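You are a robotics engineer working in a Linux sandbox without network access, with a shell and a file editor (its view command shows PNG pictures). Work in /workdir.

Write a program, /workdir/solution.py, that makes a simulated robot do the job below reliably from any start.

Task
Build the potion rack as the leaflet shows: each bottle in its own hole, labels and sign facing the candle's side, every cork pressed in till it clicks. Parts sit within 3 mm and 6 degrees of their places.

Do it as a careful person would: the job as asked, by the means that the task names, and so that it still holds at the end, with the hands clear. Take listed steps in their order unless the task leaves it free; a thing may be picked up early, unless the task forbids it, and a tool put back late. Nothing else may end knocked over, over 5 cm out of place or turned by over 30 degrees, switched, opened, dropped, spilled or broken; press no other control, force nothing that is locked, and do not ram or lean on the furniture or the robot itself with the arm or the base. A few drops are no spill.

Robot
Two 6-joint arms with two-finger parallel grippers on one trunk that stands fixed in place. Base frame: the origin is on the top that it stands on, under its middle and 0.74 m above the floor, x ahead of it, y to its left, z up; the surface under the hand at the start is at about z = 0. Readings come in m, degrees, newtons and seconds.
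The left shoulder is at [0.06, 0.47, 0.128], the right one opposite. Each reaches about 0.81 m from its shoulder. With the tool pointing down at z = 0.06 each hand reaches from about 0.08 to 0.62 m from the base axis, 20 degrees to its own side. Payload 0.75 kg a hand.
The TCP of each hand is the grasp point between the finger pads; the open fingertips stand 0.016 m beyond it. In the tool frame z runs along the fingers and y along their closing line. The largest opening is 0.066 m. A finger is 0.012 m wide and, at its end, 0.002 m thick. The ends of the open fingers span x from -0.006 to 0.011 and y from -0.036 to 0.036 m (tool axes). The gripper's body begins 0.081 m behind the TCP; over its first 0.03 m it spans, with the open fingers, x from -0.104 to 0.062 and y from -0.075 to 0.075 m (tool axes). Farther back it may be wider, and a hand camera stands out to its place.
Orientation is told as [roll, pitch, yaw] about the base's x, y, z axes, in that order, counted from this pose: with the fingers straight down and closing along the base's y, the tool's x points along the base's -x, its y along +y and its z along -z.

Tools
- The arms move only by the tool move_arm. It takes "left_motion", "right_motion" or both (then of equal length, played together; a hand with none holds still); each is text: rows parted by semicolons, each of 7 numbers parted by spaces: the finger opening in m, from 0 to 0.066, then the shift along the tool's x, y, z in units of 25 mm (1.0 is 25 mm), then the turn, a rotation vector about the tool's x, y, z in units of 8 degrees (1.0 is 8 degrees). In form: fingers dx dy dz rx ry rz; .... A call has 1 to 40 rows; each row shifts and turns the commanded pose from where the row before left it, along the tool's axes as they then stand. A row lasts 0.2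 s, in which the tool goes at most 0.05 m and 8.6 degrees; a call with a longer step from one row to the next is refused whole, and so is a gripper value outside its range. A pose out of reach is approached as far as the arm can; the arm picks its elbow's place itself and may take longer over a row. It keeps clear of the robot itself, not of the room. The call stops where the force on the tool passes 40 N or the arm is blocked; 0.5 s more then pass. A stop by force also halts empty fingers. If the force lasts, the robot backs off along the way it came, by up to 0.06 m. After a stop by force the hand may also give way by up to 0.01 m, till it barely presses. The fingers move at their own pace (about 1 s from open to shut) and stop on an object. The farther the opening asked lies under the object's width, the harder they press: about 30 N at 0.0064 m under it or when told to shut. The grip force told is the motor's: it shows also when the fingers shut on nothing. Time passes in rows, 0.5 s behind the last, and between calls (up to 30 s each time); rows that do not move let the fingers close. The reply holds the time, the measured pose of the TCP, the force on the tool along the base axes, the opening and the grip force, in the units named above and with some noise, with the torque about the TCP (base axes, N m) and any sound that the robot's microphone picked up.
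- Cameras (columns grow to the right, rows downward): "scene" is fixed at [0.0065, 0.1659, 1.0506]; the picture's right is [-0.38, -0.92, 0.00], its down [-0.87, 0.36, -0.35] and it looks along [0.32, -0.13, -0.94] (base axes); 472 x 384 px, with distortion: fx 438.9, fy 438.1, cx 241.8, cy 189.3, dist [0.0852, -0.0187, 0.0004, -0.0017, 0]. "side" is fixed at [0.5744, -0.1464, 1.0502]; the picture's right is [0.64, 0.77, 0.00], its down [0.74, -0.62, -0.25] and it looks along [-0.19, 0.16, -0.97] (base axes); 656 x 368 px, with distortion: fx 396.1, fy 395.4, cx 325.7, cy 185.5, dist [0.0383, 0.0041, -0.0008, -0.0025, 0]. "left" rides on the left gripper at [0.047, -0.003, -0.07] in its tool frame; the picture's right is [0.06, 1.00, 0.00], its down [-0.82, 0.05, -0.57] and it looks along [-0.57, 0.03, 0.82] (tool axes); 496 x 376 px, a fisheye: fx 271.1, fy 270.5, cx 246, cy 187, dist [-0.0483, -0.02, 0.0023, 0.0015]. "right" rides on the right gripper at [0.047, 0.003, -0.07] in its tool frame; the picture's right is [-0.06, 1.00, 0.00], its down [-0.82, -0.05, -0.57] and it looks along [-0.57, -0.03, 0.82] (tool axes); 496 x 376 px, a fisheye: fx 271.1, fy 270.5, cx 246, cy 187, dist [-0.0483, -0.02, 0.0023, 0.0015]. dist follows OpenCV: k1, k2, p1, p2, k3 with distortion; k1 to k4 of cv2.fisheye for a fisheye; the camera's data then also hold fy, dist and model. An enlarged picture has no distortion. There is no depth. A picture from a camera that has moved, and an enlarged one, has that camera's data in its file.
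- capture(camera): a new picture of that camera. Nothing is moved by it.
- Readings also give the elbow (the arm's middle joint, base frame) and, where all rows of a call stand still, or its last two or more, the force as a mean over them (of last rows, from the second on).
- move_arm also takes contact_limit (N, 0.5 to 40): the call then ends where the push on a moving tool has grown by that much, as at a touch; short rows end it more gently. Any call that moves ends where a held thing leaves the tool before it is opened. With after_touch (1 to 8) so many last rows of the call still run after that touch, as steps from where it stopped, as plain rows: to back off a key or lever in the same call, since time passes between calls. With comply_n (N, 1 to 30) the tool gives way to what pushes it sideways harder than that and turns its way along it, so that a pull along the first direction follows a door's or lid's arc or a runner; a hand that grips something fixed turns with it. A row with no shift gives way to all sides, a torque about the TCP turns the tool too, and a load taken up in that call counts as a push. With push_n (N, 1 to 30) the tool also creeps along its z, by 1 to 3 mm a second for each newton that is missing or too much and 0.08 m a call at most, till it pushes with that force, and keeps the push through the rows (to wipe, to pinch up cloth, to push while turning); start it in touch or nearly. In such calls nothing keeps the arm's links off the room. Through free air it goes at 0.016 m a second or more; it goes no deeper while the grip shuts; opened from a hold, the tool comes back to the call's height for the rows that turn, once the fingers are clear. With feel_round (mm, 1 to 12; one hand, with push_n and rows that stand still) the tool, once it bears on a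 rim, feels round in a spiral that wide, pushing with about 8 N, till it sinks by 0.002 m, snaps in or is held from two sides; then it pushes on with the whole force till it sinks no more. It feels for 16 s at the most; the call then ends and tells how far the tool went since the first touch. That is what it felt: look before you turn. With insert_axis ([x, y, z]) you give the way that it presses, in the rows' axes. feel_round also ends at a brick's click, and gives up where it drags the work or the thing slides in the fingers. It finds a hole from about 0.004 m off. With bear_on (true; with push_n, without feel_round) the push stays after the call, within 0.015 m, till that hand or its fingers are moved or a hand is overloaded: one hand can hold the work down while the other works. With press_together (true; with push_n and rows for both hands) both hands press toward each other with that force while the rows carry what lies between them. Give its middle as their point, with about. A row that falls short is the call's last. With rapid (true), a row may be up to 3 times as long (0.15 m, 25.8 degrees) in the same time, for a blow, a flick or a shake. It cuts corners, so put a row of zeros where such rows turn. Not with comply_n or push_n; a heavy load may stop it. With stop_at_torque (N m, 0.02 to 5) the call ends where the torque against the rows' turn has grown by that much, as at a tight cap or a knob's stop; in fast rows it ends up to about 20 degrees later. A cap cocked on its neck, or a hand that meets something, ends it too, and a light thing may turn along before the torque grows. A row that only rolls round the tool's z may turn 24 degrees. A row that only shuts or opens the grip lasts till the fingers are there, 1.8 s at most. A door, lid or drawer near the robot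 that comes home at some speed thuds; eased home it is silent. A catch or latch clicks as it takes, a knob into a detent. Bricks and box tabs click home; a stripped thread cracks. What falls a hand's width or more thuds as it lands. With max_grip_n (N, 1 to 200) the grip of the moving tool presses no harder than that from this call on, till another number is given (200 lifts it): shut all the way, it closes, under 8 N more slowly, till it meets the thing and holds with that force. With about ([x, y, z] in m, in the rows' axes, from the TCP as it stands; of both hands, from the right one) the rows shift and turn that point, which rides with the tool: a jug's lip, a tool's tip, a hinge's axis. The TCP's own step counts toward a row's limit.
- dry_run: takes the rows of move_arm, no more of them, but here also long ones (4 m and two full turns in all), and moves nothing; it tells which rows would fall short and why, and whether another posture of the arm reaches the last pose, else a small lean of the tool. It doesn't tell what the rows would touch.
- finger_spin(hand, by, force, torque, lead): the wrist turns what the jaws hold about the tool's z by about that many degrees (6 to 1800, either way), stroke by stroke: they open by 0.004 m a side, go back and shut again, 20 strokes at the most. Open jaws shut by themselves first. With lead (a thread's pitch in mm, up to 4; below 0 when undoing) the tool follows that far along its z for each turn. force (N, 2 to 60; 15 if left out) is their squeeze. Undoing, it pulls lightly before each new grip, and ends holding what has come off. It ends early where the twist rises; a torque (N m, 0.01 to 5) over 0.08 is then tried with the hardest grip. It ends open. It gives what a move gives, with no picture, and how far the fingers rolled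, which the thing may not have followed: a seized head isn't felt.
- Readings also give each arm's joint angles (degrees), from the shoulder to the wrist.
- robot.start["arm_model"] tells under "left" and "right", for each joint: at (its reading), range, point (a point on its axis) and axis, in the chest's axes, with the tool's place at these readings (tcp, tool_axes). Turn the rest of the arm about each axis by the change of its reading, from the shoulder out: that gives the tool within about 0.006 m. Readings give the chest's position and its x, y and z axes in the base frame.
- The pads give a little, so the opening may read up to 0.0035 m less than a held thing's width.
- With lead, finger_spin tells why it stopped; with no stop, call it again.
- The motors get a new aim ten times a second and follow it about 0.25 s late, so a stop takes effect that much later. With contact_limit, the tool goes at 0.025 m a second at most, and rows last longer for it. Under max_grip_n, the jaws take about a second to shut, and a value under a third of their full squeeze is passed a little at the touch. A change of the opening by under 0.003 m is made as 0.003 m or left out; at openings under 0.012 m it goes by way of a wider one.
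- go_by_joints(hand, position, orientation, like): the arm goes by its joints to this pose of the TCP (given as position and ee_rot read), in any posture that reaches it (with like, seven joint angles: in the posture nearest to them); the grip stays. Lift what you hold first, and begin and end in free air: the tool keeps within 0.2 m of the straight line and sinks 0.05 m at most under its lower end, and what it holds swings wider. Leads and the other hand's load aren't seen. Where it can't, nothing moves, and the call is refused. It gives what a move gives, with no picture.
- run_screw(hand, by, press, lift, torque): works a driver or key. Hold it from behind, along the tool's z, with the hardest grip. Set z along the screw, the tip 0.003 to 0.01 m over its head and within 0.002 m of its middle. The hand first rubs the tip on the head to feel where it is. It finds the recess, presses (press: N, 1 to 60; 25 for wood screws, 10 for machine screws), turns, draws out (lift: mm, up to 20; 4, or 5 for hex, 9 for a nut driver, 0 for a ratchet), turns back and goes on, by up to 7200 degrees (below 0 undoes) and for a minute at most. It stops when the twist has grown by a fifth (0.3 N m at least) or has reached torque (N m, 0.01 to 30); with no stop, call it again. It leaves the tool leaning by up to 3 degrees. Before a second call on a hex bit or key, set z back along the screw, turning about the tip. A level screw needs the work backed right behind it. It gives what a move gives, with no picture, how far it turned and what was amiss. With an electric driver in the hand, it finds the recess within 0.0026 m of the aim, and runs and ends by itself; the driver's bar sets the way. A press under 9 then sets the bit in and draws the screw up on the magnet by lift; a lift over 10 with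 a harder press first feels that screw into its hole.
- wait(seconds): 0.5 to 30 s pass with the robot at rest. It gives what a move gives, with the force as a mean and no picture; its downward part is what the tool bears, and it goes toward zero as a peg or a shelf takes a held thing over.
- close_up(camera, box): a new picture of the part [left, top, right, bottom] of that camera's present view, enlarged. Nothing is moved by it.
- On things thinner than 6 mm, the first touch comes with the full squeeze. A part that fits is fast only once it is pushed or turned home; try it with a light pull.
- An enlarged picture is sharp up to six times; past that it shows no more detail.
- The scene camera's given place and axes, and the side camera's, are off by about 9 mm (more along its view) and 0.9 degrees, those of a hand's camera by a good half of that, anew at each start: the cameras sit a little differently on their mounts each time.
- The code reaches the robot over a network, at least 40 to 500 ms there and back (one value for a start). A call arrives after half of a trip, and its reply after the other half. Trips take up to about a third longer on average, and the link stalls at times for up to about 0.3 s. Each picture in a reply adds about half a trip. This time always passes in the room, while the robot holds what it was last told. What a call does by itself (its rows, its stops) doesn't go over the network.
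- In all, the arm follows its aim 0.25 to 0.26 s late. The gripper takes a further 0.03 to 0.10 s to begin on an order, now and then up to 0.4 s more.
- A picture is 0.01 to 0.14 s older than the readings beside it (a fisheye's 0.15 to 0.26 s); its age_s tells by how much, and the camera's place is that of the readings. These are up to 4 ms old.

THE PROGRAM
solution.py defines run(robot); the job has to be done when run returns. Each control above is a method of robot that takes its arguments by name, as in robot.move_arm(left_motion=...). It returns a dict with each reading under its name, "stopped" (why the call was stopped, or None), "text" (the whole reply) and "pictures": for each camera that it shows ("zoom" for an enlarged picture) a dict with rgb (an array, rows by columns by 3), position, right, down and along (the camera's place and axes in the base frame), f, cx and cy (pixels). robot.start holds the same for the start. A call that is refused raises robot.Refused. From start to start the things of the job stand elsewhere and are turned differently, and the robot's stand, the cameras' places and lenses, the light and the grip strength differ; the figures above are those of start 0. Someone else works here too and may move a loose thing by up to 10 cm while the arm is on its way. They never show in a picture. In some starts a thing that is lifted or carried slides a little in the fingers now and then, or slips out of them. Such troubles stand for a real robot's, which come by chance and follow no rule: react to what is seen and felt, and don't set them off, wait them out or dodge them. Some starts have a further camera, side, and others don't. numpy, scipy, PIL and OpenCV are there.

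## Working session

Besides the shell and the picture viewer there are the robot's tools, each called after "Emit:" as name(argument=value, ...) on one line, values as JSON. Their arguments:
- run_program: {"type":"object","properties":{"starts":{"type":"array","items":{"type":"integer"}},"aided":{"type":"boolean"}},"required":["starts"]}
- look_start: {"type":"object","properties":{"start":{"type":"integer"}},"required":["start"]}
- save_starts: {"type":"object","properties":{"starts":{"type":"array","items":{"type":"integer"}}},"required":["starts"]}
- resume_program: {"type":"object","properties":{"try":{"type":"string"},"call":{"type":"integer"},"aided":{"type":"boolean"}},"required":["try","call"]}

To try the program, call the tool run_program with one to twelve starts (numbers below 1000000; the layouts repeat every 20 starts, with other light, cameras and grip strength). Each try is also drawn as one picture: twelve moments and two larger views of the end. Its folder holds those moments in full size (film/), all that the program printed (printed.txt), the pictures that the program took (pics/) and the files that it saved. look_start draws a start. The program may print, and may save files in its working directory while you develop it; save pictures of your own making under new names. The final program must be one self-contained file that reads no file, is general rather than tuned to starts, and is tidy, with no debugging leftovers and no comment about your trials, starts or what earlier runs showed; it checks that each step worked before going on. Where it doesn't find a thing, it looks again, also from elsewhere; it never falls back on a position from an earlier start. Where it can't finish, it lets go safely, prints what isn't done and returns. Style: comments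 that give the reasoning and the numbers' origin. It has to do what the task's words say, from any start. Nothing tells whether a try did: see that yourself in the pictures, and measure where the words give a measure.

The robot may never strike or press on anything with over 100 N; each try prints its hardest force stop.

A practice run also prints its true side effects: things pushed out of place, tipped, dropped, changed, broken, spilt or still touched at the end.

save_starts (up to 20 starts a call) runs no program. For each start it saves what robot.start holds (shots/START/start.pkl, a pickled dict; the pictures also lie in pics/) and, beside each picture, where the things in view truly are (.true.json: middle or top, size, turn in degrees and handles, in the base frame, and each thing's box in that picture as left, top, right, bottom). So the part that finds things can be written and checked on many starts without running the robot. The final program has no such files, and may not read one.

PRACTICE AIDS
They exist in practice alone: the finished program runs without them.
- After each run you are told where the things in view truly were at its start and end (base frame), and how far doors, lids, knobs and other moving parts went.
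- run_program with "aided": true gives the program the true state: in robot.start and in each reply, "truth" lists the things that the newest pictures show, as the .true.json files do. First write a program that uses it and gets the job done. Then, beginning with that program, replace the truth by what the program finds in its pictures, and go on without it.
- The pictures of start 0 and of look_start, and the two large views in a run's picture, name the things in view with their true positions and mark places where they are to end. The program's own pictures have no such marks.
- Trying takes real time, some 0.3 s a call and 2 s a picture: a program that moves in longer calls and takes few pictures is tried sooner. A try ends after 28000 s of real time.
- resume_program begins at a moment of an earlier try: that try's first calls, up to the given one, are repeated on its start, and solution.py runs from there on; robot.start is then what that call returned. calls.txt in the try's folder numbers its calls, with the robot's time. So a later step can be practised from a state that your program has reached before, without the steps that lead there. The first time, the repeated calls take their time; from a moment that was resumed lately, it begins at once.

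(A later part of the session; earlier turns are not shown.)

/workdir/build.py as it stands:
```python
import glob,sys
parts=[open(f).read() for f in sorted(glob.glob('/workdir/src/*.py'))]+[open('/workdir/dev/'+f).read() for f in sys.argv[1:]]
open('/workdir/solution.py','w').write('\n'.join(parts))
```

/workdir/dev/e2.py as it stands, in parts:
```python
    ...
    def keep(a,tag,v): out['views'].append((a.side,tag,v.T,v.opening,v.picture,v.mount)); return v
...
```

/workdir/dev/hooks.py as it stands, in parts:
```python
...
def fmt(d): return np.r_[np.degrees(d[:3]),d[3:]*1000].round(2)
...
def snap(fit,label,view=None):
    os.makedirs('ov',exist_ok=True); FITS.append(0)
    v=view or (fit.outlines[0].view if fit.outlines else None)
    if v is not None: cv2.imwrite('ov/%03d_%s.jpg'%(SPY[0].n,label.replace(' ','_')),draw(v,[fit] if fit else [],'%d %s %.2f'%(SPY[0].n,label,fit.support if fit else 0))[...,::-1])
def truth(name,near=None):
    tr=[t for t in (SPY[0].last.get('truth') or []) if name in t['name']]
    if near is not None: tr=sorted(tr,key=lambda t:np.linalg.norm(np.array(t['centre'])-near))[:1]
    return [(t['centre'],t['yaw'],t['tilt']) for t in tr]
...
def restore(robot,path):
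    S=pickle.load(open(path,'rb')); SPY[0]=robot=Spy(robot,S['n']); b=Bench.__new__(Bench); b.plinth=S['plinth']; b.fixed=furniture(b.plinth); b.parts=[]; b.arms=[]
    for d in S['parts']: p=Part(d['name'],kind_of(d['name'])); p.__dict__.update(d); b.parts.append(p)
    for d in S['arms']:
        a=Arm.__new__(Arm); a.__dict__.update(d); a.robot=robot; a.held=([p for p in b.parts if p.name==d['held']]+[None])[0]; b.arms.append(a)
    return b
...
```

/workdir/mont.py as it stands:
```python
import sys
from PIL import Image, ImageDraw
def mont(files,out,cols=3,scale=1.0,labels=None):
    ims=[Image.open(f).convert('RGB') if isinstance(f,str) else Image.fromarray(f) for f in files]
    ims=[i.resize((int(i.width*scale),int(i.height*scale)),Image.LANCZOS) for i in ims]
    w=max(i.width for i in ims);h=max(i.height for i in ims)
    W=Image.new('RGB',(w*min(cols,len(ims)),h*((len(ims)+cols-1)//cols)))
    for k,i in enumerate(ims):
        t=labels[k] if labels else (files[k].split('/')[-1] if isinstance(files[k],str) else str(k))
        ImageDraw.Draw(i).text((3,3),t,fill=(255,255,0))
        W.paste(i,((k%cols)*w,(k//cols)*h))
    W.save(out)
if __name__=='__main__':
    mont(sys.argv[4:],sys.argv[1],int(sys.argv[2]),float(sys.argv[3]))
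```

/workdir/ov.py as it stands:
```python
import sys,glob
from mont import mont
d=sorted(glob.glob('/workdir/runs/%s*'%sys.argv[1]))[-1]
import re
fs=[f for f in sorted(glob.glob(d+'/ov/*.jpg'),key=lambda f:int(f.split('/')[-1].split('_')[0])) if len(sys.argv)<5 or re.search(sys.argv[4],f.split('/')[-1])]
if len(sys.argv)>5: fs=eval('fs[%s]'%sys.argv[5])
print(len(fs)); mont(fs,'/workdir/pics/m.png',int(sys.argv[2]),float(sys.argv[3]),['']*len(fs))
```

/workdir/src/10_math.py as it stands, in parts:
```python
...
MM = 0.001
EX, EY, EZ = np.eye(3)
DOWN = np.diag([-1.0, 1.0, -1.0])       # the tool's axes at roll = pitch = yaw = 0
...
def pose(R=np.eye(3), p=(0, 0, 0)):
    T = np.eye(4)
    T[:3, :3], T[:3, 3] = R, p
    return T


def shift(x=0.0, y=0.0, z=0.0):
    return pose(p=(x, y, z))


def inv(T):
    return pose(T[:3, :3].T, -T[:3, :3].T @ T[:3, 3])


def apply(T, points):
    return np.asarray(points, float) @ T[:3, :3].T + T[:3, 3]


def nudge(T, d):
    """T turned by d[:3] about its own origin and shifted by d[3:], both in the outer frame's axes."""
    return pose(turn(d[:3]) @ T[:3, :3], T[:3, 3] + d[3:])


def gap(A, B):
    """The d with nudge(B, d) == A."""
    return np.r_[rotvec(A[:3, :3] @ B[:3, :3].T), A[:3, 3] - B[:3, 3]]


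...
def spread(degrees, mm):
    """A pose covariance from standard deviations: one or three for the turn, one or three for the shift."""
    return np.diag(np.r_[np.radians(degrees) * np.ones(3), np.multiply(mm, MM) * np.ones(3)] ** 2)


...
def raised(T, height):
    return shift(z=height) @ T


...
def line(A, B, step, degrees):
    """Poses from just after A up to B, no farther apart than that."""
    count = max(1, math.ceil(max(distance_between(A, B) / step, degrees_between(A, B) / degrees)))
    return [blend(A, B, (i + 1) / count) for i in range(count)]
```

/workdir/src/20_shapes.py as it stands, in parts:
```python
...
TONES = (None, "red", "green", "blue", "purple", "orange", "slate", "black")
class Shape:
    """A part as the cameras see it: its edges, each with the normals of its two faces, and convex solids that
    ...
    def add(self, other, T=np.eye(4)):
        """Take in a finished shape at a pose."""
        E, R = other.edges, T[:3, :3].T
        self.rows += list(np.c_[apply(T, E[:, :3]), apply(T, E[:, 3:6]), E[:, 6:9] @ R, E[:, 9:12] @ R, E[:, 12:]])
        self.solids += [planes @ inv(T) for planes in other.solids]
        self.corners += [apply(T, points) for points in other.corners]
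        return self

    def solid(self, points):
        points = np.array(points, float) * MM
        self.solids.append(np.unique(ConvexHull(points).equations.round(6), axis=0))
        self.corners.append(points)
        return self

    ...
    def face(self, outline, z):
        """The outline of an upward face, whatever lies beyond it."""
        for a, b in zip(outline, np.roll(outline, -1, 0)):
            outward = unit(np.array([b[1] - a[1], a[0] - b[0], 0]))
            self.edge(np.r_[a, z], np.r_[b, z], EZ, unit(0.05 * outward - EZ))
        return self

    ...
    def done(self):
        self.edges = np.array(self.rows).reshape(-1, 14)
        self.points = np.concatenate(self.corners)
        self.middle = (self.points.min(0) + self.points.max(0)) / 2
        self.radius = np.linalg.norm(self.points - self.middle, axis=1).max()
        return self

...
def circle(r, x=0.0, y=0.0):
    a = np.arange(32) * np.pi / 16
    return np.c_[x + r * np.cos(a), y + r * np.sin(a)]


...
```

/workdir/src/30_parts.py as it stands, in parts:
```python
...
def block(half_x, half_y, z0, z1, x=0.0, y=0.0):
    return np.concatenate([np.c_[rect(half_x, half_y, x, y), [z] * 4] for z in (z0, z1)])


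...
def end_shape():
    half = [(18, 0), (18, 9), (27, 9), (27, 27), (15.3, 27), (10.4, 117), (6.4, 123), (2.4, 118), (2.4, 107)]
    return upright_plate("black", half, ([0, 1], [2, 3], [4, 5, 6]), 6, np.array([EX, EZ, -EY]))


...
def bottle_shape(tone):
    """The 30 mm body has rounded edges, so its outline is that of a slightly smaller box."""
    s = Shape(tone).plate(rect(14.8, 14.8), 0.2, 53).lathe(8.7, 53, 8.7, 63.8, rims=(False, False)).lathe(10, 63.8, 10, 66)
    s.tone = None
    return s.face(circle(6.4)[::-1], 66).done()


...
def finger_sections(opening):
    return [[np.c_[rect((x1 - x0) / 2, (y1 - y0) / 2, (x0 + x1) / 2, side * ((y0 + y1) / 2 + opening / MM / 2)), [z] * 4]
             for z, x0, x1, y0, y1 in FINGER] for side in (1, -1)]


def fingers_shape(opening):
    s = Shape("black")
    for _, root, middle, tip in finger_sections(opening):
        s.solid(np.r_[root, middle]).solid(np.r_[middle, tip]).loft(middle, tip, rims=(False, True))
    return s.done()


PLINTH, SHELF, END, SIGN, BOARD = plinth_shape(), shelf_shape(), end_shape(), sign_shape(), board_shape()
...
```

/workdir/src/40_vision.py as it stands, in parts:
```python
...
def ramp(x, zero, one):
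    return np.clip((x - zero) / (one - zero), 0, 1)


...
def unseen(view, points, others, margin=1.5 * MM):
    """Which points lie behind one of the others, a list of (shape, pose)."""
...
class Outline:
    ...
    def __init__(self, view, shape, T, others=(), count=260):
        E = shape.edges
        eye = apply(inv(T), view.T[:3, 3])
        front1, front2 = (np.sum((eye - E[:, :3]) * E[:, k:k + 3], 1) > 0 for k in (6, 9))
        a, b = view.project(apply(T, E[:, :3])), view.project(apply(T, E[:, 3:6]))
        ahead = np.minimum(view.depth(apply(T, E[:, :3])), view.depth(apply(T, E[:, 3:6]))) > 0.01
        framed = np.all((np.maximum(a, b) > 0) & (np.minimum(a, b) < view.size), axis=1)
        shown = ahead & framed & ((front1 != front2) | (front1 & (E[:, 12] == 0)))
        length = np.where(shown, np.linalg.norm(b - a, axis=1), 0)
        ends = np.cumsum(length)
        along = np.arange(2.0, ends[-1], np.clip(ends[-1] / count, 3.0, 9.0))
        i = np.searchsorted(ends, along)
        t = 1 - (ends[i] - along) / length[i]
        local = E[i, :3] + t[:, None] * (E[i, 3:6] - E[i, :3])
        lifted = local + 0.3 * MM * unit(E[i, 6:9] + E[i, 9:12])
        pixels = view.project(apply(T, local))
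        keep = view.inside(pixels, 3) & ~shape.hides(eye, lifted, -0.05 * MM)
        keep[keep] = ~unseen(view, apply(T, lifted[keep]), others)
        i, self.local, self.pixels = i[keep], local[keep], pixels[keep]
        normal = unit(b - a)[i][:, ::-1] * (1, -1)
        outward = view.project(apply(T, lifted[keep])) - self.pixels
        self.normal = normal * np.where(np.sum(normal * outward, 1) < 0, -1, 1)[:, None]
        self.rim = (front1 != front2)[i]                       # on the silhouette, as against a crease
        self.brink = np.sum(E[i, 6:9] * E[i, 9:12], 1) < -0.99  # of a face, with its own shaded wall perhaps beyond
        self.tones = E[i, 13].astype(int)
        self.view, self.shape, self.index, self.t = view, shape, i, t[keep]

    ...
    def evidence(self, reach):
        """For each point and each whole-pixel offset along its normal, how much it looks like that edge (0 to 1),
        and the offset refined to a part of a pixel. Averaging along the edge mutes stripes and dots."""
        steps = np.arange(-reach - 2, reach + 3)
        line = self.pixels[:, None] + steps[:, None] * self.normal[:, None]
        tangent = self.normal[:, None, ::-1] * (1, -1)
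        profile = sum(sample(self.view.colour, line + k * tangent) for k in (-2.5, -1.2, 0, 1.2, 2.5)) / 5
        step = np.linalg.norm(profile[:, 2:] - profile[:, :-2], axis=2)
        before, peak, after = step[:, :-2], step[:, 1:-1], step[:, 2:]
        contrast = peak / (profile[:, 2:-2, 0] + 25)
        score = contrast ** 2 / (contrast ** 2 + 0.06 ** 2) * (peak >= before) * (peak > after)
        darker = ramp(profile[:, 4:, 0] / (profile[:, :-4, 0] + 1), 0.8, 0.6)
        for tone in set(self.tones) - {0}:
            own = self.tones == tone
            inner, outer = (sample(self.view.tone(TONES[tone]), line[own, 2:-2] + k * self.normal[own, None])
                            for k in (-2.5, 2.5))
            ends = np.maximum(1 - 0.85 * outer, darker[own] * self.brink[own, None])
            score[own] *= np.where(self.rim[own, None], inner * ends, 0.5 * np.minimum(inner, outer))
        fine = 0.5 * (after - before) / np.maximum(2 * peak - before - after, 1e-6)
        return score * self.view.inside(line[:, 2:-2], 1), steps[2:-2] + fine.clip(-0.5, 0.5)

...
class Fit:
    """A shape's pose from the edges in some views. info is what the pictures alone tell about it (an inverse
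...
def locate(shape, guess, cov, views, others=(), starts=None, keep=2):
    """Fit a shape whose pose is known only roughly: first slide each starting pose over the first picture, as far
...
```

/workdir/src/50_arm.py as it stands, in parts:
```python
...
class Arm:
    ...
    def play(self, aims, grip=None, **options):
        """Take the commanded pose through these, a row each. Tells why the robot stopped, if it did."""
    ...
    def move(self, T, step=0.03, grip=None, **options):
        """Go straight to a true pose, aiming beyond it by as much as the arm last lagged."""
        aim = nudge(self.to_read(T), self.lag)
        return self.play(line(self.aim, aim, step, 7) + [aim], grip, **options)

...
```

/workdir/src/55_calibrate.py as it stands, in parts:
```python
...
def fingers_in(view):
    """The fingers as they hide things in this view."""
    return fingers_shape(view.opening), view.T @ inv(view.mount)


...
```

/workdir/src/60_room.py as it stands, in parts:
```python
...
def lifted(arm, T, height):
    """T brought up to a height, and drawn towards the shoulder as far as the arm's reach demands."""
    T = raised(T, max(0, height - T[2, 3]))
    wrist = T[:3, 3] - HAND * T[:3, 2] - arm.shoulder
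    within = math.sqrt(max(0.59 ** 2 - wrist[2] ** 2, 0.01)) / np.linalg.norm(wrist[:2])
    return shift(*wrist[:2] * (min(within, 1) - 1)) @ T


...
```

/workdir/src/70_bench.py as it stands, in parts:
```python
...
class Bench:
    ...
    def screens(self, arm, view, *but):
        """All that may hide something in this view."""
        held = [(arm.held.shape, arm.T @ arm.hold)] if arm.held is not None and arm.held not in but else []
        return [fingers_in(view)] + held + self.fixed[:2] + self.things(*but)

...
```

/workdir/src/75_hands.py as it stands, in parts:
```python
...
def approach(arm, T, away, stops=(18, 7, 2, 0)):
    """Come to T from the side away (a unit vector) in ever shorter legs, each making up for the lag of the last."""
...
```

View /workdir/pics/m.png

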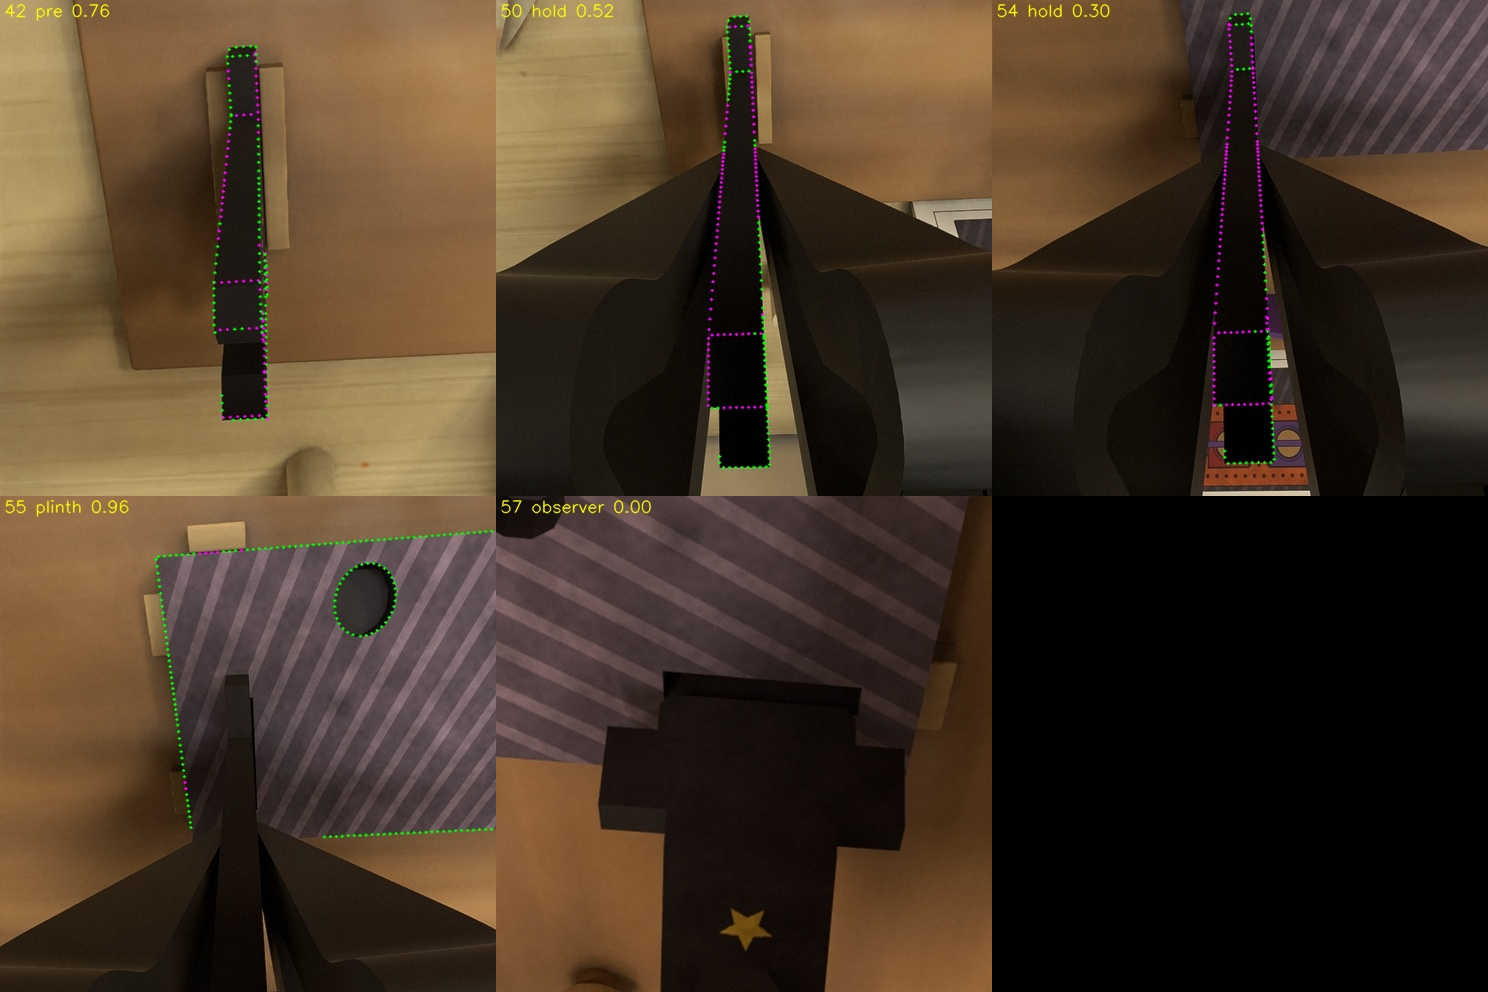

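```bash
cd /workdir && python - <<'E'
s=open('src/40_vision.py').read()
s=s.replace('''            ends = np.maximum(1 - 0.85 * outer, darker[own] * self.brink[own, None])
''','''            ends = np.maximum(1 - 0.85 * outer, darker[own] * self.brink[own, None])
            if TONES[tone] == "black":          # shade looks black too, but less so
                ends = ramp((profile[own, 4:, 0] + 3) / (profile[own, :-4, 0] + 3), 1.05, 1.3)
''')
open('src/40_vision.py','w').write(s)
s=open('src/30_parts.py').read()
s=s.replace("half = [(18, 0), (18, 9),","half = [(16.3, 0), (18, 1.7), (18, 9),").replace("([0, 1], [2, 3], [4, 5, 6]), 6","([0, 1, 2], [3, 4], [5, 6, 7]), 6")
s=s.replace("(27, 27), (15.3, 27), (10.4, 117), (6.4, 123), (2.4, 118), (2.4, 107)]","(27, 27), (15.3, 27), (10.4, 117), (6.4, 123), (2.4, 118),\n            (2.4, 107)]")
open('src/30_parts.py','w').write(s)
E
cat > dev/e4.py <<'E'
def run(robot):
    b=restore(robot,'/workdir/runs/012_start0/ck_hover.pkl'); a=b.arms[0]; p=a.held; rel=shift(.012,-.097,-.009); rng=np.random.default_rng(0)
    def look():
        v=a.look(apply(a.T@a.hold,block(30,25,0,50)*MM)); f=locate(PLINTH,b.plinth,spread(.3,1.5),[v],b.screens(a,v)); 
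        T=a.T@a.hold; h=Fit(p.shape,T,spread(.7,.7),[v],[fingers_in(v)]); snap(h,'hold'); a.hold=inv(a.T)@h.T
        return f.T@rel,f.support,h.support
    def err(goal): return fmt(gap(a.T@a.hold,goal))
    for trial in range(8):
        goal,s1,s2=look(); print('trial',trial,'support %.2f %.2f'%(s1,s2),'hover',err(goal),'hold',fmt(gap(a.hold,inv(pose(DOWN,(.0025,0,.076))))))
        off=shift(*rng.normal(size=2)*.001*(trial>3))
        a.move(raised(goal,.022)@inv(a.hold)); approach(a,off@raised(goal,.0115)@inv(a.hold),EZ,(6,3,0)); print('  above',err(goal))
        st=a.play([a.aim]*3,push_n=10,feel_round=3); print('  feel',err(goal),st,[l for l in a.reply['text'].split('\n') if not l.startswith(('left_','right_','chest'))])
        g2,s1,s2=look(); print('  seen',err(g2),truth('end',goal[:3,3]))
        a.aim=a.read; a.lag=np.r_[0,0,0,0,0,.004]; a.move(raised(a.T,.018),step=.005)
E
python build.py hooks.py e4.py; python -c "import solution"
```

```text
(no output)
```

Emit:
resume_program(try="012_start0", call=55, aided=true)

```text
start 0: the program ran to its end; ended at 277 s after 64 calls; force stops 0; side effects: po end1 is still touched; picture: runs/013_start0/film.png
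truly, at the start (base frame, m): rack end middle [0.46, 0.275, 0.069], turned -90.0 degrees; rack end middle [0.46, -0.305, 0.069], turned -90.0 degrees; holed shelf middle [0.237, -0.015, 0.018], turned -90.0 degrees; potion bottle middle [0.574, 0.299, 0.033], turned -45.0 degrees; potion bottle middle [0.211, -0.394, 0.033], turned -139.0 degrees; potion bottle middle [0.264, 0.26, 0.041], turned 153.0 degrees; potion bottle middle [0.486, -0.163, 0.041], turned -86.0 degrees; potions sign middle [0.47, -0.015, 0.027], turned -90.0 degrees; resin candle middle [0.563, -0.291, 0.03], turned 22.0 degrees; cork stopper middle [0.171, -0.088, 0.01], turned 13.0 degrees; cork stopper middle [0.219, -0.275, 0.018], turned 14.0 degrees; cork stopper middle [0.374, 0.2, 0.018], turned 121.0 degrees; cork stopper middle [0.305, -0.228, 0.018], turned 58.0 degrees; potion rack plinth middle [0.335, -0.015, 0.015], turned -90.0 degrees; potion project board middle [0.355, -0.015, 0.008], turned -90.0 degrees; potion leaflet middle [0.616, -0.015, 0.133], turned -90.0 degrees
truly, at the end (base frame, m): rack end middle [0.46, 0.275, 0.069], turned -90.0 degrees; rack end middle [0.346, -0.114, 0.079], turned -90.0 degrees; holed shelf middle [0.237, -0.015, 0.018], turned -90.0 degrees; potion bottle middle [0.574, 0.299, 0.033], turned -45.0 degrees; potion bottle middle [0.211, -0.394, 0.033], turned -139.0 degrees; potion bottle middle [0.264, 0.26, 0.041], turned 153.0 degrees; potion bottle middle [0.486, -0.163, 0.041], turned -86.0 degrees; potions sign middle [0.47, -0.015, 0.027], turned -90.0 degrees; resin candle middle [0.563, -0.291, 0.03], turned 22.0 degrees; cork stopper middle [0.171, -0.088, 0.01], turned 13.0 degrees; cork stopper middle [0.219, -0.275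, 0.018], turned 14.0 degrees; cork stopper middle [0.374, 0.2, 0.018], turned 121.0 degrees; cork stopper middle [0.305, -0.228, 0.018], turned 58.0 degrees; potion rack plinth middle [0.335, -0.015, 0.015], turned -90.0 degrees; potion project board middle [0.355, -0.015, 0.008], turned -90.0 degrees; purple t-shirt middle [0.333, 0.479, 0.032], its own corners (two of the hem, then the upper outer ends) [[0.254, 0.475, 0.001], [0.326, 0.483, 0.001], [0.382, 0.381, 0.001], [0.278, 0.556, 0.001]], the middle of its top edge [0.417, 0.457, 0.005], 20% lying open
 [-0.42 -2.25  0.47 -3.1   0.19 -2.21]
  above [-0.49  0.34 -0.03  0.08 -2.53  6.8 ]
   [93] STOP stopped in row 3 (right hand): it sank and bears again, or is held from two sides; the commanded pose is now the measured one
  feel [ 0.75 -1.91 -0.23  2.76  3.59 -4.41] stopped in row 3 (right hand): it sank and bears again, or is held from two sides; the commanded pose is now the measured one ['clock: 214.0', "right joints allow a turn about the tool's z of: [120.0, -220.0]", 'the right tool went since the first touch: [-0.0003, 0.0037, -0.0091]', 'stopped in row 3 (right hand): it sank and bears again, or is held from two sides; the commanded pose is now the measured one']
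  seen [-0.93 -3.15  0.35  0.64  0.24 -4.94] [([0.346, -0.11, 0.074], -90.0, 1)]
trial 5 support 0.97 0.30 hover [-1.05 -2.22 -0.22 -1.17 -1.63  5.24] hold [ 0.3  -3.44  0.58 -1.72 -0.29 -2.18]
  above [ 0.27 -0.12  0.05 -0.51  0.   15.54]
  feel [ 0.45 -0.64 -0.26 -1.02  3.07 -6.64] None ['clock: 239.1', "right joints allow a turn about the tool's z of: [120.0, -220.0]", 'the right tool went since the first touch: [-0.0023, 0.0021, -0.0023]']
  seen [-1.22 -1.52  0.34 -1.03  0.29 -5.94] [([0.346, -0.109, 0.074], -90.0, 2)]
trial 6 support 0.92 0.28 hover [-0.52 -0.49 -0.61 -3.79 -0.48  1.86] hold [-0.04 -3.93  0.74 -2.32 -0.16 -2.44]
  above [-0.51  0.51  0.01 -4.11 -1.88  8.81]
   [109] STOP stopped in row 3 (right hand): it sank and bears again, or is held from two sides; the commanded pose is now the measured one
  feel [ 0.58 -0.19 -0.34 -0.5   1.35 -5.7 ] stopped in row 3 (right hand): it sank and bears again, or is held from two sides; the commanded pose is now the measured one ['clock: 249.2', "right joints allow a turn about the tool's z of: [120.0, -220.0]", 'the right tool went since the first touch: [0.0021, -0.0001, -0.0059]', 'stopped in row 3 (right hand): it sank and bears again, or is held from two sides; the commanded pose is now the measured one']
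  seen [-0.05 -0.19 -0.15 -1.57  0.1  -6.14] [([0.347, -0.111, 0.074], -90.0, 0)]
trial 7 support 0.98 0.25 hover [-0.1   0.49 -0.22 -1.93 -1.05  2.54] hold [-0.41 -3.98  0.65 -3.65  0.26 -2.73]
  above [-0.01  0.05  0.24 -1.22 -1.2  10.26]
  feel [ 1.78 -2.04  0.5   2.55  3.66 -7.34] None ['clock: 274.7', "right joints allow a turn about the tool's z of: [120.0, -220.0]", 'the right tool went since the first touch: [-0.0003, 0.0003, -0.0012]']
  seen [ 0.41 -2.31  0.63  0.57  0.64 -7.57] [([0.347, -0.111, 0.074], -90.0, 0)]
```

```bash
cd /workdir && grep -v STOP runs/013_start0/printed.txt | sed 's/\[.clock.*first touch://; s/stopped in.*//' | cut -c1-170; python ov.py 013 4 0.7 hold 0:8
```

```text
trial 0 support 0.95 0.35 hover [-0.3  -0.25  1.2   0.55 -0.41 13.32] hold [-0.47 -0.45 -1.1  -0.48  0.82 -1.11]
  above [-0.08  0.03 -0.01 -0.82  0.28 10.97]
  feel [ 1.04 -0.33  1.41  0.55  2.89 -2.35] None  [0.0002, 0.0005, -0.0012]']
  seen [-0.13 -0.43  1.29  0.66  0.71 -1.89] [([0.347, -0.111, 0.073], -90.0, 1)]
trial 1 support 0.93 0.45 hover [ 0.48 -0.23  0.84 -0.07  0.06  4.46] hold [-0.84 -1.06 -0.87 -0.98  1.19 -1.54]
  above [ 0.31 -0.17 -0.1   1.73  1.8  12.31]
  feel [ 1.51 -0.85  0.82  1.81  1.42 -2.27] 
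  seen [ 0.91 -0.81  1.05  1.09  0.41 -2.21] [([0.347, -0.113, 0.074], -90.0, 1)]
trial 2 support 1.00 0.27 hover [ 0.31 -0.14  1.   -1.3  -1.3   8.77] hold [-0.71 -1.24 -0.91 -1.02  1.01 -1.7 ]
  above [ 0.46 -0.35 -0.08  0.9   1.47 15.25]
  feel [ 0.97 -0.71  1.13  1.61  2.73 -3.41] None  [0.0002, 0.0003, -0.0013]']
  seen [-0.23 -0.81  1.11  0.44  0.48 -4.15] [([0.347, -0.111, 0.073], -90.0, 1)]
trial 3 support 0.97 0.26 hover [ 0.19 -0.54 -0.33 -0.18 -0.96  3.94] hold [-1.   -1.94  0.51 -1.76  1.07 -1.96]
  above [ 0.16 -0.07  0.1   0.51  0.19 10.67]
  feel [ 0.87 -0.54  0.7   1.18  2.25 -4.43] None  [-0.0001, 0.0004, -0.0015]']
  seen [-0.52 -0.86  0.95 -0.84  0.02 -5.13] [([0.347, -0.112, 0.073], -89.0, 1)]
trial 4 support 0.95 0.15 hover [-0.71 -0.07 -0.01 -0.03 -2.59  1.23] hold [-0.42 -2.25  0.47 -3.1   0.19 -2.21]
  above [-0.49  0.34 -0.03  0.08 -2.53  6.8 ]
  feel [ 0.75 -1.91 -0.23  2.76  3.59 -4.41] 
  seen [-0.93 -3.15  0.35  0.64  0.24 -4.94] [([0.346, -0.11, 0.074], -90.0, 1)]
trial 5 support 0.97 0.30 hover [-1.05 -2.22 -0.22 -1.17 -1.63  5.24] hold [ 0.3  -3.44  0.58 -1.72 -0.29 -2.18]
  above [ 0.27 -0.12  0.05 -0.51  0.   15.54]
  feel [ 0.45 -0.64 -0.26 -1.02  3.07 -6.64] None  [-0.0023, 0.0021, -0.0023]']
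  seen [-1.22 -1.52  0.34 -1.03  0.29 -5.94] [([0.346, -0.109, 0.074], -90.0, 2)]
trial 6 support 0.92 0.28 hover [-0.52 -0.49 -0.61 -3.79 -0.48  1.86] hold [-0.04 -3.93  0.74 -2.32 -0.16 -2.44]
  above [-0.51  0.51  0.01 -4.11 -1.88  8.81]
  feel [ 0.58 -0.19 -0.34 -0.5   1.35 -5.7 ] 
  seen [-0.05 -0.19 -0.15 -1.57  0.1  -6.14] [([0.347, -0.111, 0.074], -90.0, 0)]
trial 7 support 0.98 0.25 hover [-0.1   0.49 -0.22 -1.93 -1.05  2.54] hold [-0.41 -3.98  0.65 -3.65  0.26 -2.73]
  above [-0.01  0.05  0.24 -1.22 -1.2  10.26]
  feel [ 1.78 -2.04  0.5   2.55  3.66 -7.34] None  [-0.0003, 0.0003, -0.0012]']
  seen [ 0.41 -2.31  0.63  0.57  0.64 -7.57] [([0.347, -0.111, 0.074], -90.0, 0)]
8
```

View /workdir/pics/m.png

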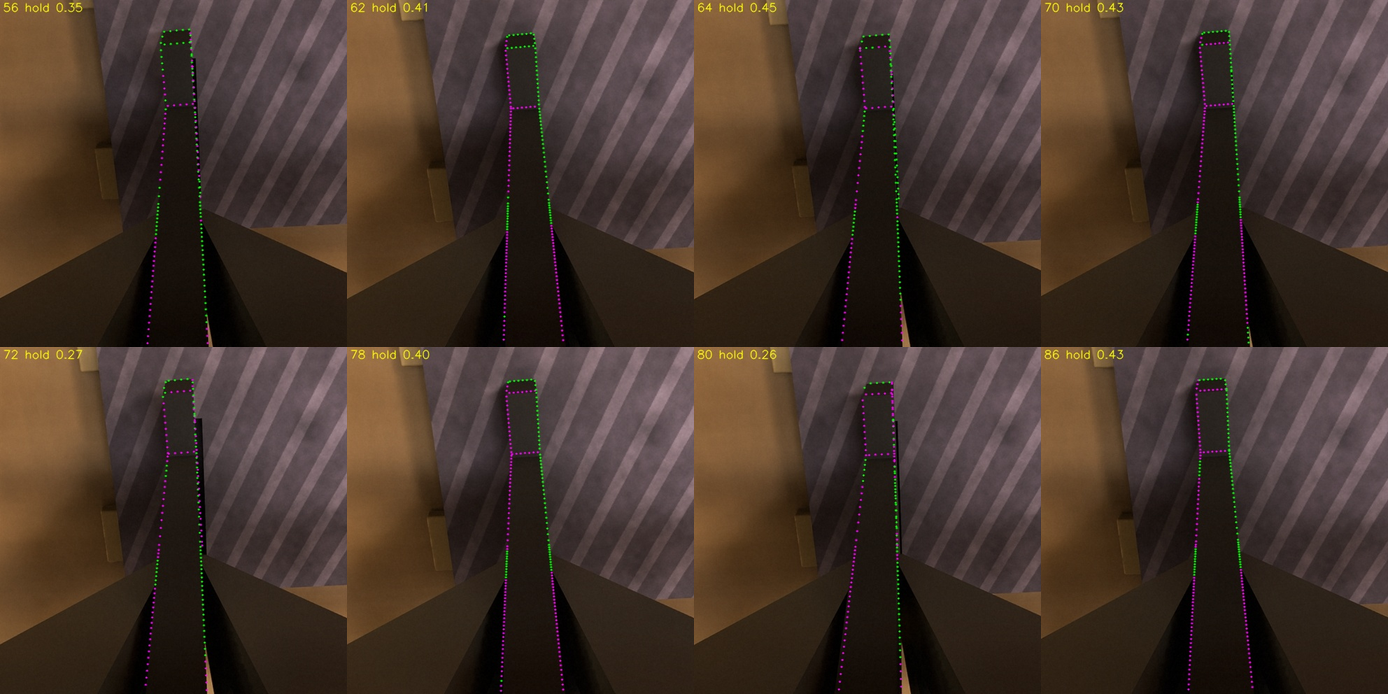

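```bash
cd /workdir && python - <<'E'
s=open('src/40_vision.py').read()
s=s.replace("ends = ramp((profile[own, 4:, 0] + 3) / (profile[own, :-4, 0] + 3), 1.05, 1.3)","ends = 0.4 + 0.6 * ramp((profile[own, 4:, 0] + 3) / (profile[own, :-4, 0] + 3), 1.05, 1.3)")
s=s.replace('''        keep[keep] = ~unseen(view, apply(T, lifted[keep]), others)
''','''        keep[keep] = ~unseen(view, apply(T, lifted[keep]), others)
        alike = [other for other in others if shape.tone and other[0].tone == shape.tone]    # no edge shows against these
        keep[keep] = ~unseen(view, apply(T, eye + 9 * (local[keep] - eye)), alike)
''')
open('src/40_vision.py','w').write(s)
s=open('src/30_parts.py').read()
s=s.replace('''    for _, root, middle, tip in finger_sections(opening):
        s.solid(np.r_[root, middle]).solid''','''    for base, root, middle, tip in finger_sections(opening):
        s.solid(np.r_[base, root, middle]).solid''')
s=s.replace('''    s.tone = None
    return s.face(circle(6.4)[::-1], 66).done()''','''    return s.add(Shape().face(circle(6.4)[::-1], 66).solid(block(1, 1, 1, 2)).done()).done()''')
open('src/30_parts.py','w').write(s)
E
cat > dev/e4.py <<'E'
def run(robot):
    b=restore(robot,'/workdir/runs/012_start0/ck_hover.pkl'); a=b.arms[0]; p=a.held; rel=shift(.012,-.097,-.009); rng=np.random.default_rng(0)
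    def look():
        v=a.look(apply(a.T@a.hold,np.r_[block(30,25,0,50)*MM,p.shape.points])); f=locate(PLINTH,b.plinth,spread(.3,1.5),[v],b.screens(a,v)); 
        T=a.T@a.hold; h=Fit(p.shape,T,spread([.3,.7,.2],[.7,.2,.7]),[v],[fingers_in(v)]); snap(h,'hold'); a.hold=inv(a.T)@h.T
        return f.T@rel,f.support,h.support
    def err(goal): return fmt(gap(a.T@a.hold,goal))
    for trial,off in enumerate([(0,0),(0,1),(0,-1),(0,2),(0,-2),(0,3),(0,-3),(2,0),(-2,0),(3,0),(-3,0),(0,0)]):
        goal,s1,s2=look(); print('trial',off,'support %.2f %.2f'%(s1,s2),'hold',fmt(gap(a.hold,inv(pose(DOWN,(.0025,0,.076))))))
        off=shift(*np.array(off)*MM)
        a.move(off@raised(goal,.028)@inv(a.hold)); approach(a,off@raised(goal,.012)@inv(a.hold),EZ,(8,4,0)); print('  above',err(goal))
        a.move(off@raised(goal,.004)@inv(a.hold),step=.003); print('  down',err(goal),a.force)
        a.move(off@raised(goal,-.003)@inv(a.hold),step=.003); print('  down',err(goal),a.force)
        g2,s1,s2=look(); print('  seen',err(g2),truth('end',goal[:3,3]))
        a.aim=nudge(a.read,np.r_[0,0,0,0,0,0]) if 0 else a.aim; a.play(line(a.aim,raised(a.aim,.03),.005,5))
E
python build.py hooks.py e4.py; python -c "import solution"
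```

```text
(no output)
```

Emit:
resume_program(try="012_start0", call=55, aided=true)

```text
start 0: the program ran to its end; ended at 226 s after 108 calls; force stops 0; side effects: po end1 is still touched; picture: runs/014_start0/film.png
truly, at the start (base frame, m): rack end middle [0.46, 0.275, 0.069], turned -90.0 degrees; rack end middle [0.46, -0.305, 0.069], turned -90.0 degrees; holed shelf middle [0.237, -0.015, 0.018], turned -90.0 degrees; potion bottle middle [0.574, 0.299, 0.033], turned -45.0 degrees; potion bottle middle [0.211, -0.394, 0.033], turned -139.0 degrees; potion bottle middle [0.264, 0.26, 0.041], turned 153.0 degrees; potion bottle middle [0.486, -0.163, 0.041], turned -86.0 degrees; potions sign middle [0.47, -0.015, 0.027], turned -90.0 degrees; resin candle middle [0.563, -0.291, 0.03], turned 22.0 degrees; cork stopper middle [0.171, -0.088, 0.01], turned 13.0 degrees; cork stopper middle [0.219, -0.275, 0.018], turned 14.0 degrees; cork stopper middle [0.374, 0.2, 0.018], turned 121.0 degrees; cork stopper middle [0.305, -0.228, 0.018], turned 58.0 degrees; potion rack plinth middle [0.335, -0.015, 0.015], turned -90.0 degrees; potion project board middle [0.355, -0.015, 0.008], turned -90.0 degrees; potion leaflet middle [0.616, -0.015, 0.133], turned -90.0 degrees
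truly, at the end (base frame, m): rack end middle [0.46, 0.275, 0.069], turned -90.0 degrees; rack end middle [0.344, -0.115, 0.097], turned -90.0 degrees; holed shelf middle [0.237, -0.015, 0.018], turned -90.0 degrees; potion bottle middle [0.574, 0.299, 0.033], turned -45.0 degrees; potion bottle middle [0.211, -0.394, 0.033], turned -139.0 degrees; potion bottle middle [0.264, 0.26, 0.041], turned 153.0 degrees; potion bottle middle [0.486, -0.163, 0.041], turned -86.0 degrees; potions sign middle [0.47, -0.015, 0.027], turned -90.0 degrees; resin candle middle [0.563, -0.291, 0.03], turned 22.0 degrees; cork stopper middle [0.171, -0.088, 0.01], turned 13.0 degrees; cork stopper middle [0.219, -0.275, 0.018], turned 14.0 degrees; cork stopper middle [0.374, 0.2, 0.018], turned 121.0 degrees; cork stopper middle [0.305, -0.228, 0.018], turned 58.0 degrees; potion rack plinth middle [0.334, -0.015, 0.015], turned -90.0 degrees; potion project board middle [0.355, -0.015, 0.008], turned -90.0 degrees; purple t-shirt middle [0.333, 0.479, 0.032], its own corners (two of the hem, then the upper outer ends) [[0.254, 0.475, 0.001], [0.326, 0.483, 0.001], [0.382, 0.381, 0.001], [0.278, 0.556, 0.001]], the middle of its top edge [0.417, 0.457, 0.005], 20% lying open
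 above [-0.37  0.22  0.04 -0.65 -2.79  8.98]
  down [ 0.23 -0.18  0.06  1.08 -1.89  8.14] [3.2 4.9 4.7]
  down [ 0.83 -0.49  0.08  1.78 -0.4   7.82] [2.4 4.2 8. ]
  seen [ 0.34 -0.34  0.07  1.43 -0.95  7.84] [([0.348, -0.114, 0.082], -90.0, 0)]
trial (0, 3) support 1.00 0.89 hold [ 0.08  0.56 -0.19  0.24  0.09 -1.31]
  above [ 0.61 -0.55  0.17  0.62  3.79 16.97]
  down [ 0.41 -0.34  0.16  0.17  4.    9.3 ] [-1.  -0.5  2.2]
  down [ 0.71 -0.54  0.28  1.25  5.59  7.54] [ 1.3  1.6 16.2]
  seen [ 0.7  -0.35  0.32  0.67  4.83  8.25] [([0.347, -0.108, 0.082], -90.0, 1)]
trial (0, -3) support 1.00 0.92 hold [ 0.07  0.85 -0.18  0.72 -0.06 -1.38]
  above [-0.24  0.14 -0.01 -0.05 -3.27  9.85]
  down [ 0.54 -0.47 -0.07  0.77 -2.33  8.05] [4.  4.4 2. ]
  down [ 1.13 -0.98 -0.04  1.55 -1.46  7.81] [3.  3.4 7.5]
  seen [ 0.83 -0.69  0.08  1.13 -1.89  7.9 ] [([0.347, -0.115, 0.082], -90.0, 1)]
trial (2, 0) support 1.00 0.90 hold [ 0.07  1.26 -0.15  1.18 -0.1  -1.43]
  above [ 0.64 -0.55 -0.07  3.43  1.09 18.15]
  down [ 0.15 -0.04  0.1   0.8   0.58  5.35] [0.7 2.  4.3]
  down [ 0.15 -0.04  0.1   0.82  0.65 -1.56] [0.  0.9 9.8]
  seen [-0.02 -0.1   0.08  0.94  0.2  -0.95] [([0.348, -0.112, 0.074], -90.0, 0)]
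trial (-2, 0) support 0.98 0.64 hold [-0.26  1.32 -0.07  0.96 -0.02 -1.11]
  above [-0.16 -0.01  0.03 -2.29 -0.26 10.01]
  down [ 0.23 -0.21  0.15 -1.81  0.76  7.22] [5.  5.3 0.3]
  down [ 0.53 -0.61  0.17 -0.17  1.13  4.22] [4.1 3.1 0.6]
  seen [ 0.03 -0.79  0.25 -0.18  0.35  4.51] [([0.345, -0.112, 0.079], -90.0, 1)]
trial (3, 0) support 0.99 0.91 hold [-0.3   1.14 -0.01  0.49  0.13 -0.81]
  above [ 0.71 -0.48  0.08  2.96  0.9  19.14]
  down [ 0.32 -0.07  0.16  4.72  0.94  7.74] [-0.7 -1.   1.7]
  down [ 0.92 -0.37  0.19  5.63  3.04  6.82] [-0.2  1.5 16.5]
  seen [ 0.19 -0.38  0.31  5.71  2.3   6.95] [([0.351, -0.111, 0.082], -90.0, 1)]
trial (-3, 0) support 0.99 0.91 hold [-0.13  0.88 -0.07  0.08  0.1  -0.63]
  above [-0.07  0.26 -0.09 -3.41 -0.29 10.76]
  down [ 0.33 -0.05  0.03 -3.27  1.51  8.15] [3.9 4.7 0.7]
  down [ 0.92 -0.45  0.15 -2.83  2.41  7.02] [2.6 3.2 6.9]
  seen [ 0.44 -0.28  0.33 -3.11  1.73  7.57] [([0.343, -0.111, 0.082], -90.0, 1)]
trial (0, 0) support 1.00 0.99 hold [ 0.3   0.98 -0.22  0.48 -0.29 -1.05]
  above [ 0.31 -0.36 -0.05 -0.09  0.45 14.16]
  down [ 0.72 -0.36  0.07 -0.4   1.19 10.2 ] [1.3 2.7 1.5]
  down [ 1.01 -0.56 -0.01 -0.31  1.27  6.13] [0.2 2.4 1.4]
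  seen [ 1.1  -0.6  -0.04 -0.2   0.48  6.11] [([0.345, -0.113, 0.081], -90.0, 1)]
```

```bash
cd /workdir && cat runs/014*/printed.txt | cut -c1-150
```

```text
trial (0, 0) support 0.97 0.79 hold [-0.28  0.03 -0.12 -0.41  0.36 -1.04]
  above [-0.28  0.23 -0.09 -0.16 -0.74  8.81]
  down [-0.09  0.03 -0.08 -0.17  0.2   6.14] [3.4 2.9 0.2]
  down [ 0.21 -0.17  0.03 -0.   -0.02  1.36] [2.4 2.5 1.4]
  seen [ 0.11 -0.33  0.11 -0.09 -0.13  1.07] [([0.346, -0.112, 0.076], -90.0, 0)]
trial (0, 1) support 0.99 0.97 hold [-0.51 -0.27 -0.04 -0.92  0.51 -0.6 ]
  above [ 0.05 -0.05  0.04 -0.93  0.26  9.25]
  down [ 0.54 -0.26  0.05 -0.35  2.42  7.85] [ 1.4  1.5 -1.2]
  down [ 0.95 -0.36  0.16  0.18  3.96  7.08] [0.7 1.5 8.2]
  seen [ 0.34 -0.2   0.2  -0.36  3.79  8.12] [([0.346, -0.11, 0.082], -90.0, 0)]
trial (0, -1) support 1.00 0.93 hold [-0.03 -0.23 -0.16 -0.57  0.19 -0.97]
  above [-0.03  0.08 -0.06 -0.59 -0.89 13.42]
  down [ 0.46 -0.33 -0.15  0.57 -0.35  7.79] [3.2 4.7 0.6]
  down [ 0.86 -0.54 -0.24  0.85  0.57  4.  ] [2.1 2.6 1.2]
  seen [ 0.96 -0.45 -0.23  0.63 -0.06  4.1 ] [([0.347, -0.113, 0.078], -90.0, 1)]
trial (0, 2) support 1.00 0.96 hold [-0.45 -0.01 -0.06 -0.57  0.42 -0.73]
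  above [ 0.77 -0.6   0.18  0.73  3.81 18.83]
  down [ 0.18 -0.1   0.17 -1.19  3.17  6.65] [-1.7 -3.   8.6]
  down [ 0.57 -0.41  0.18 -0.17  5.19  6.26] [ 0.2  0.3 19.3]
  seen [ 0.7  -0.1   0.21 -0.26  4.39  8.13] [([0.346, -0.108, 0.082], -90.0, 2)]
trial (0, -2) support 1.00 0.91 hold [-0.29  0.31 -0.1  -0.15  0.35 -1.1 ]
  above [-0.37  0.22  0.04 -0.65 -2.79  8.98]
  down [ 0.23 -0.18  0.06  1.08 -1.89  8.14] [3.2 4.9 4.7]
  down [ 0.83 -0.49  0.08  1.78 -0.4   7.82] [2.4 4.2 8. ]
  seen [ 0.34 -0.34  0.07  1.43 -0.95  7.84] [([0.348, -0.114, 0.082], -90.0, 0)]
trial (0, 3) support 1.00 0.89 hold [ 0.08  0.56 -0.19  0.24  0.09 -1.31]
  above [ 0.61 -0.55  0.17  0.62  3.79 16.97]
  down [ 0.41 -0.34  0.16  0.17  4.    9.3 ] [-1.  -0.5  2.2]
  down [ 0.71 -0.54  0.28  1.25  5.59  7.54] [ 1.3  1.6 16.2]
  seen [ 0.7  -0.35  0.32  0.67  4.83  8.25] [([0.347, -0.108, 0.082], -90.0, 1)]
trial (0, -3) support 1.00 0.92 hold [ 0.07  0.85 -0.18  0.72 -0.06 -1.38]
  above [-0.24  0.14 -0.01 -0.05 -3.27  9.85]
  down [ 0.54 -0.47 -0.07  0.77 -2.33  8.05] [4.  4.4 2. ]
  down [ 1.13 -0.98 -0.04  1.55 -1.46  7.81] [3.  3.4 7.5]
  seen [ 0.83 -0.69  0.08  1.13 -1.89  7.9 ] [([0.347, -0.115, 0.082], -90.0, 1)]
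trial (2, 0) support 1.00 0.90 hold [ 0.07  1.26 -0.15  1.18 -0.1  -1.43]
  above [ 0.64 -0.55 -0.07  3.43  1.09 18.15]
  down [ 0.15 -0.04  0.1   0.8   0.58  5.35] [0.7 2.  4.3]
  down [ 0.15 -0.04  0.1   0.82  0.65 -1.56] [0.  0.9 9.8]
  seen [-0.02 -0.1   0.08  0.94  0.2  -0.95] [([0.348, -0.112, 0.074], -90.0, 0)]
trial (-2, 0) support 0.98 0.64 hold [-0.26  1.32 -0.07  0.96 -0.02 -1.11]
  above [-0.16 -0.01  0.03 -2.29 -0.26 10.01]
  down [ 0.23 -0.21  0.15 -1.81  0.76  7.22] [5.  5.3 0.3]
  down [ 0.53 -0.61  0.17 -0.17  1.13  4.22] [4.1 3.1 0.6]
  seen [ 0.03 -0.79  0.25 -0.18  0.35  4.51] [([0.345, -0.112, 0.079], -90.0, 1)]
trial (3, 0) support 0.99 0.91 hold [-0.3   1.14 -0.01  0.49  0.13 -0.81]
  above [ 0.71 -0.48  0.08  2.96  0.9  19.14]
  down [ 0.32 -0.07  0.16  4.72  0.94  7.74] [-0.7 -1.   1.7]
  down [ 0.92 -0.37  0.19  5.63  3.04  6.82] [-0.2  1.5 16.5]
  seen [ 0.19 -0.38  0.31  5.71  2.3   6.95] [([0.351, -0.111, 0.082], -90.0, 1)]
trial (-3, 0) support 0.99 0.91 hold [-0.13  0.88 -0.07  0.08  0.1  -0.63]
  above [-0.07  0.26 -0.09 -3.41 -0.29 10.76]
  down [ 0.33 -0.05  0.03 -3.27  1.51  8.15] [3.9 4.7 0.7]
  down [ 0.92 -0.45  0.15 -2.83  2.41  7.02] [2.6 3.2 6.9]
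  seen [ 0.44 -0.28  0.33 -3.11  1.73  7.57] [([0.343, -0.111, 0.082], -90.0, 1)]
trial (0, 0) support 1.00 0.99 hold [ 0.3   0.98 -0.22  0.48 -0.29 -1.05]
  above [ 0.31 -0.36 -0.05 -0.09  0.45 14.16]
  down [ 0.72 -0.36  0.07 -0.4   1.19 10.2 ] [1.3 2.7 1.5]
  down [ 1.01 -0.56 -0.01 -0.31  1.27  6.13] [0.2 2.4 1.4]
  seen [ 1.1  -0.6  -0.04 -0.2   0.48  6.11] [([0.345, -0.113, 0.081], -90.0, 1)]
```

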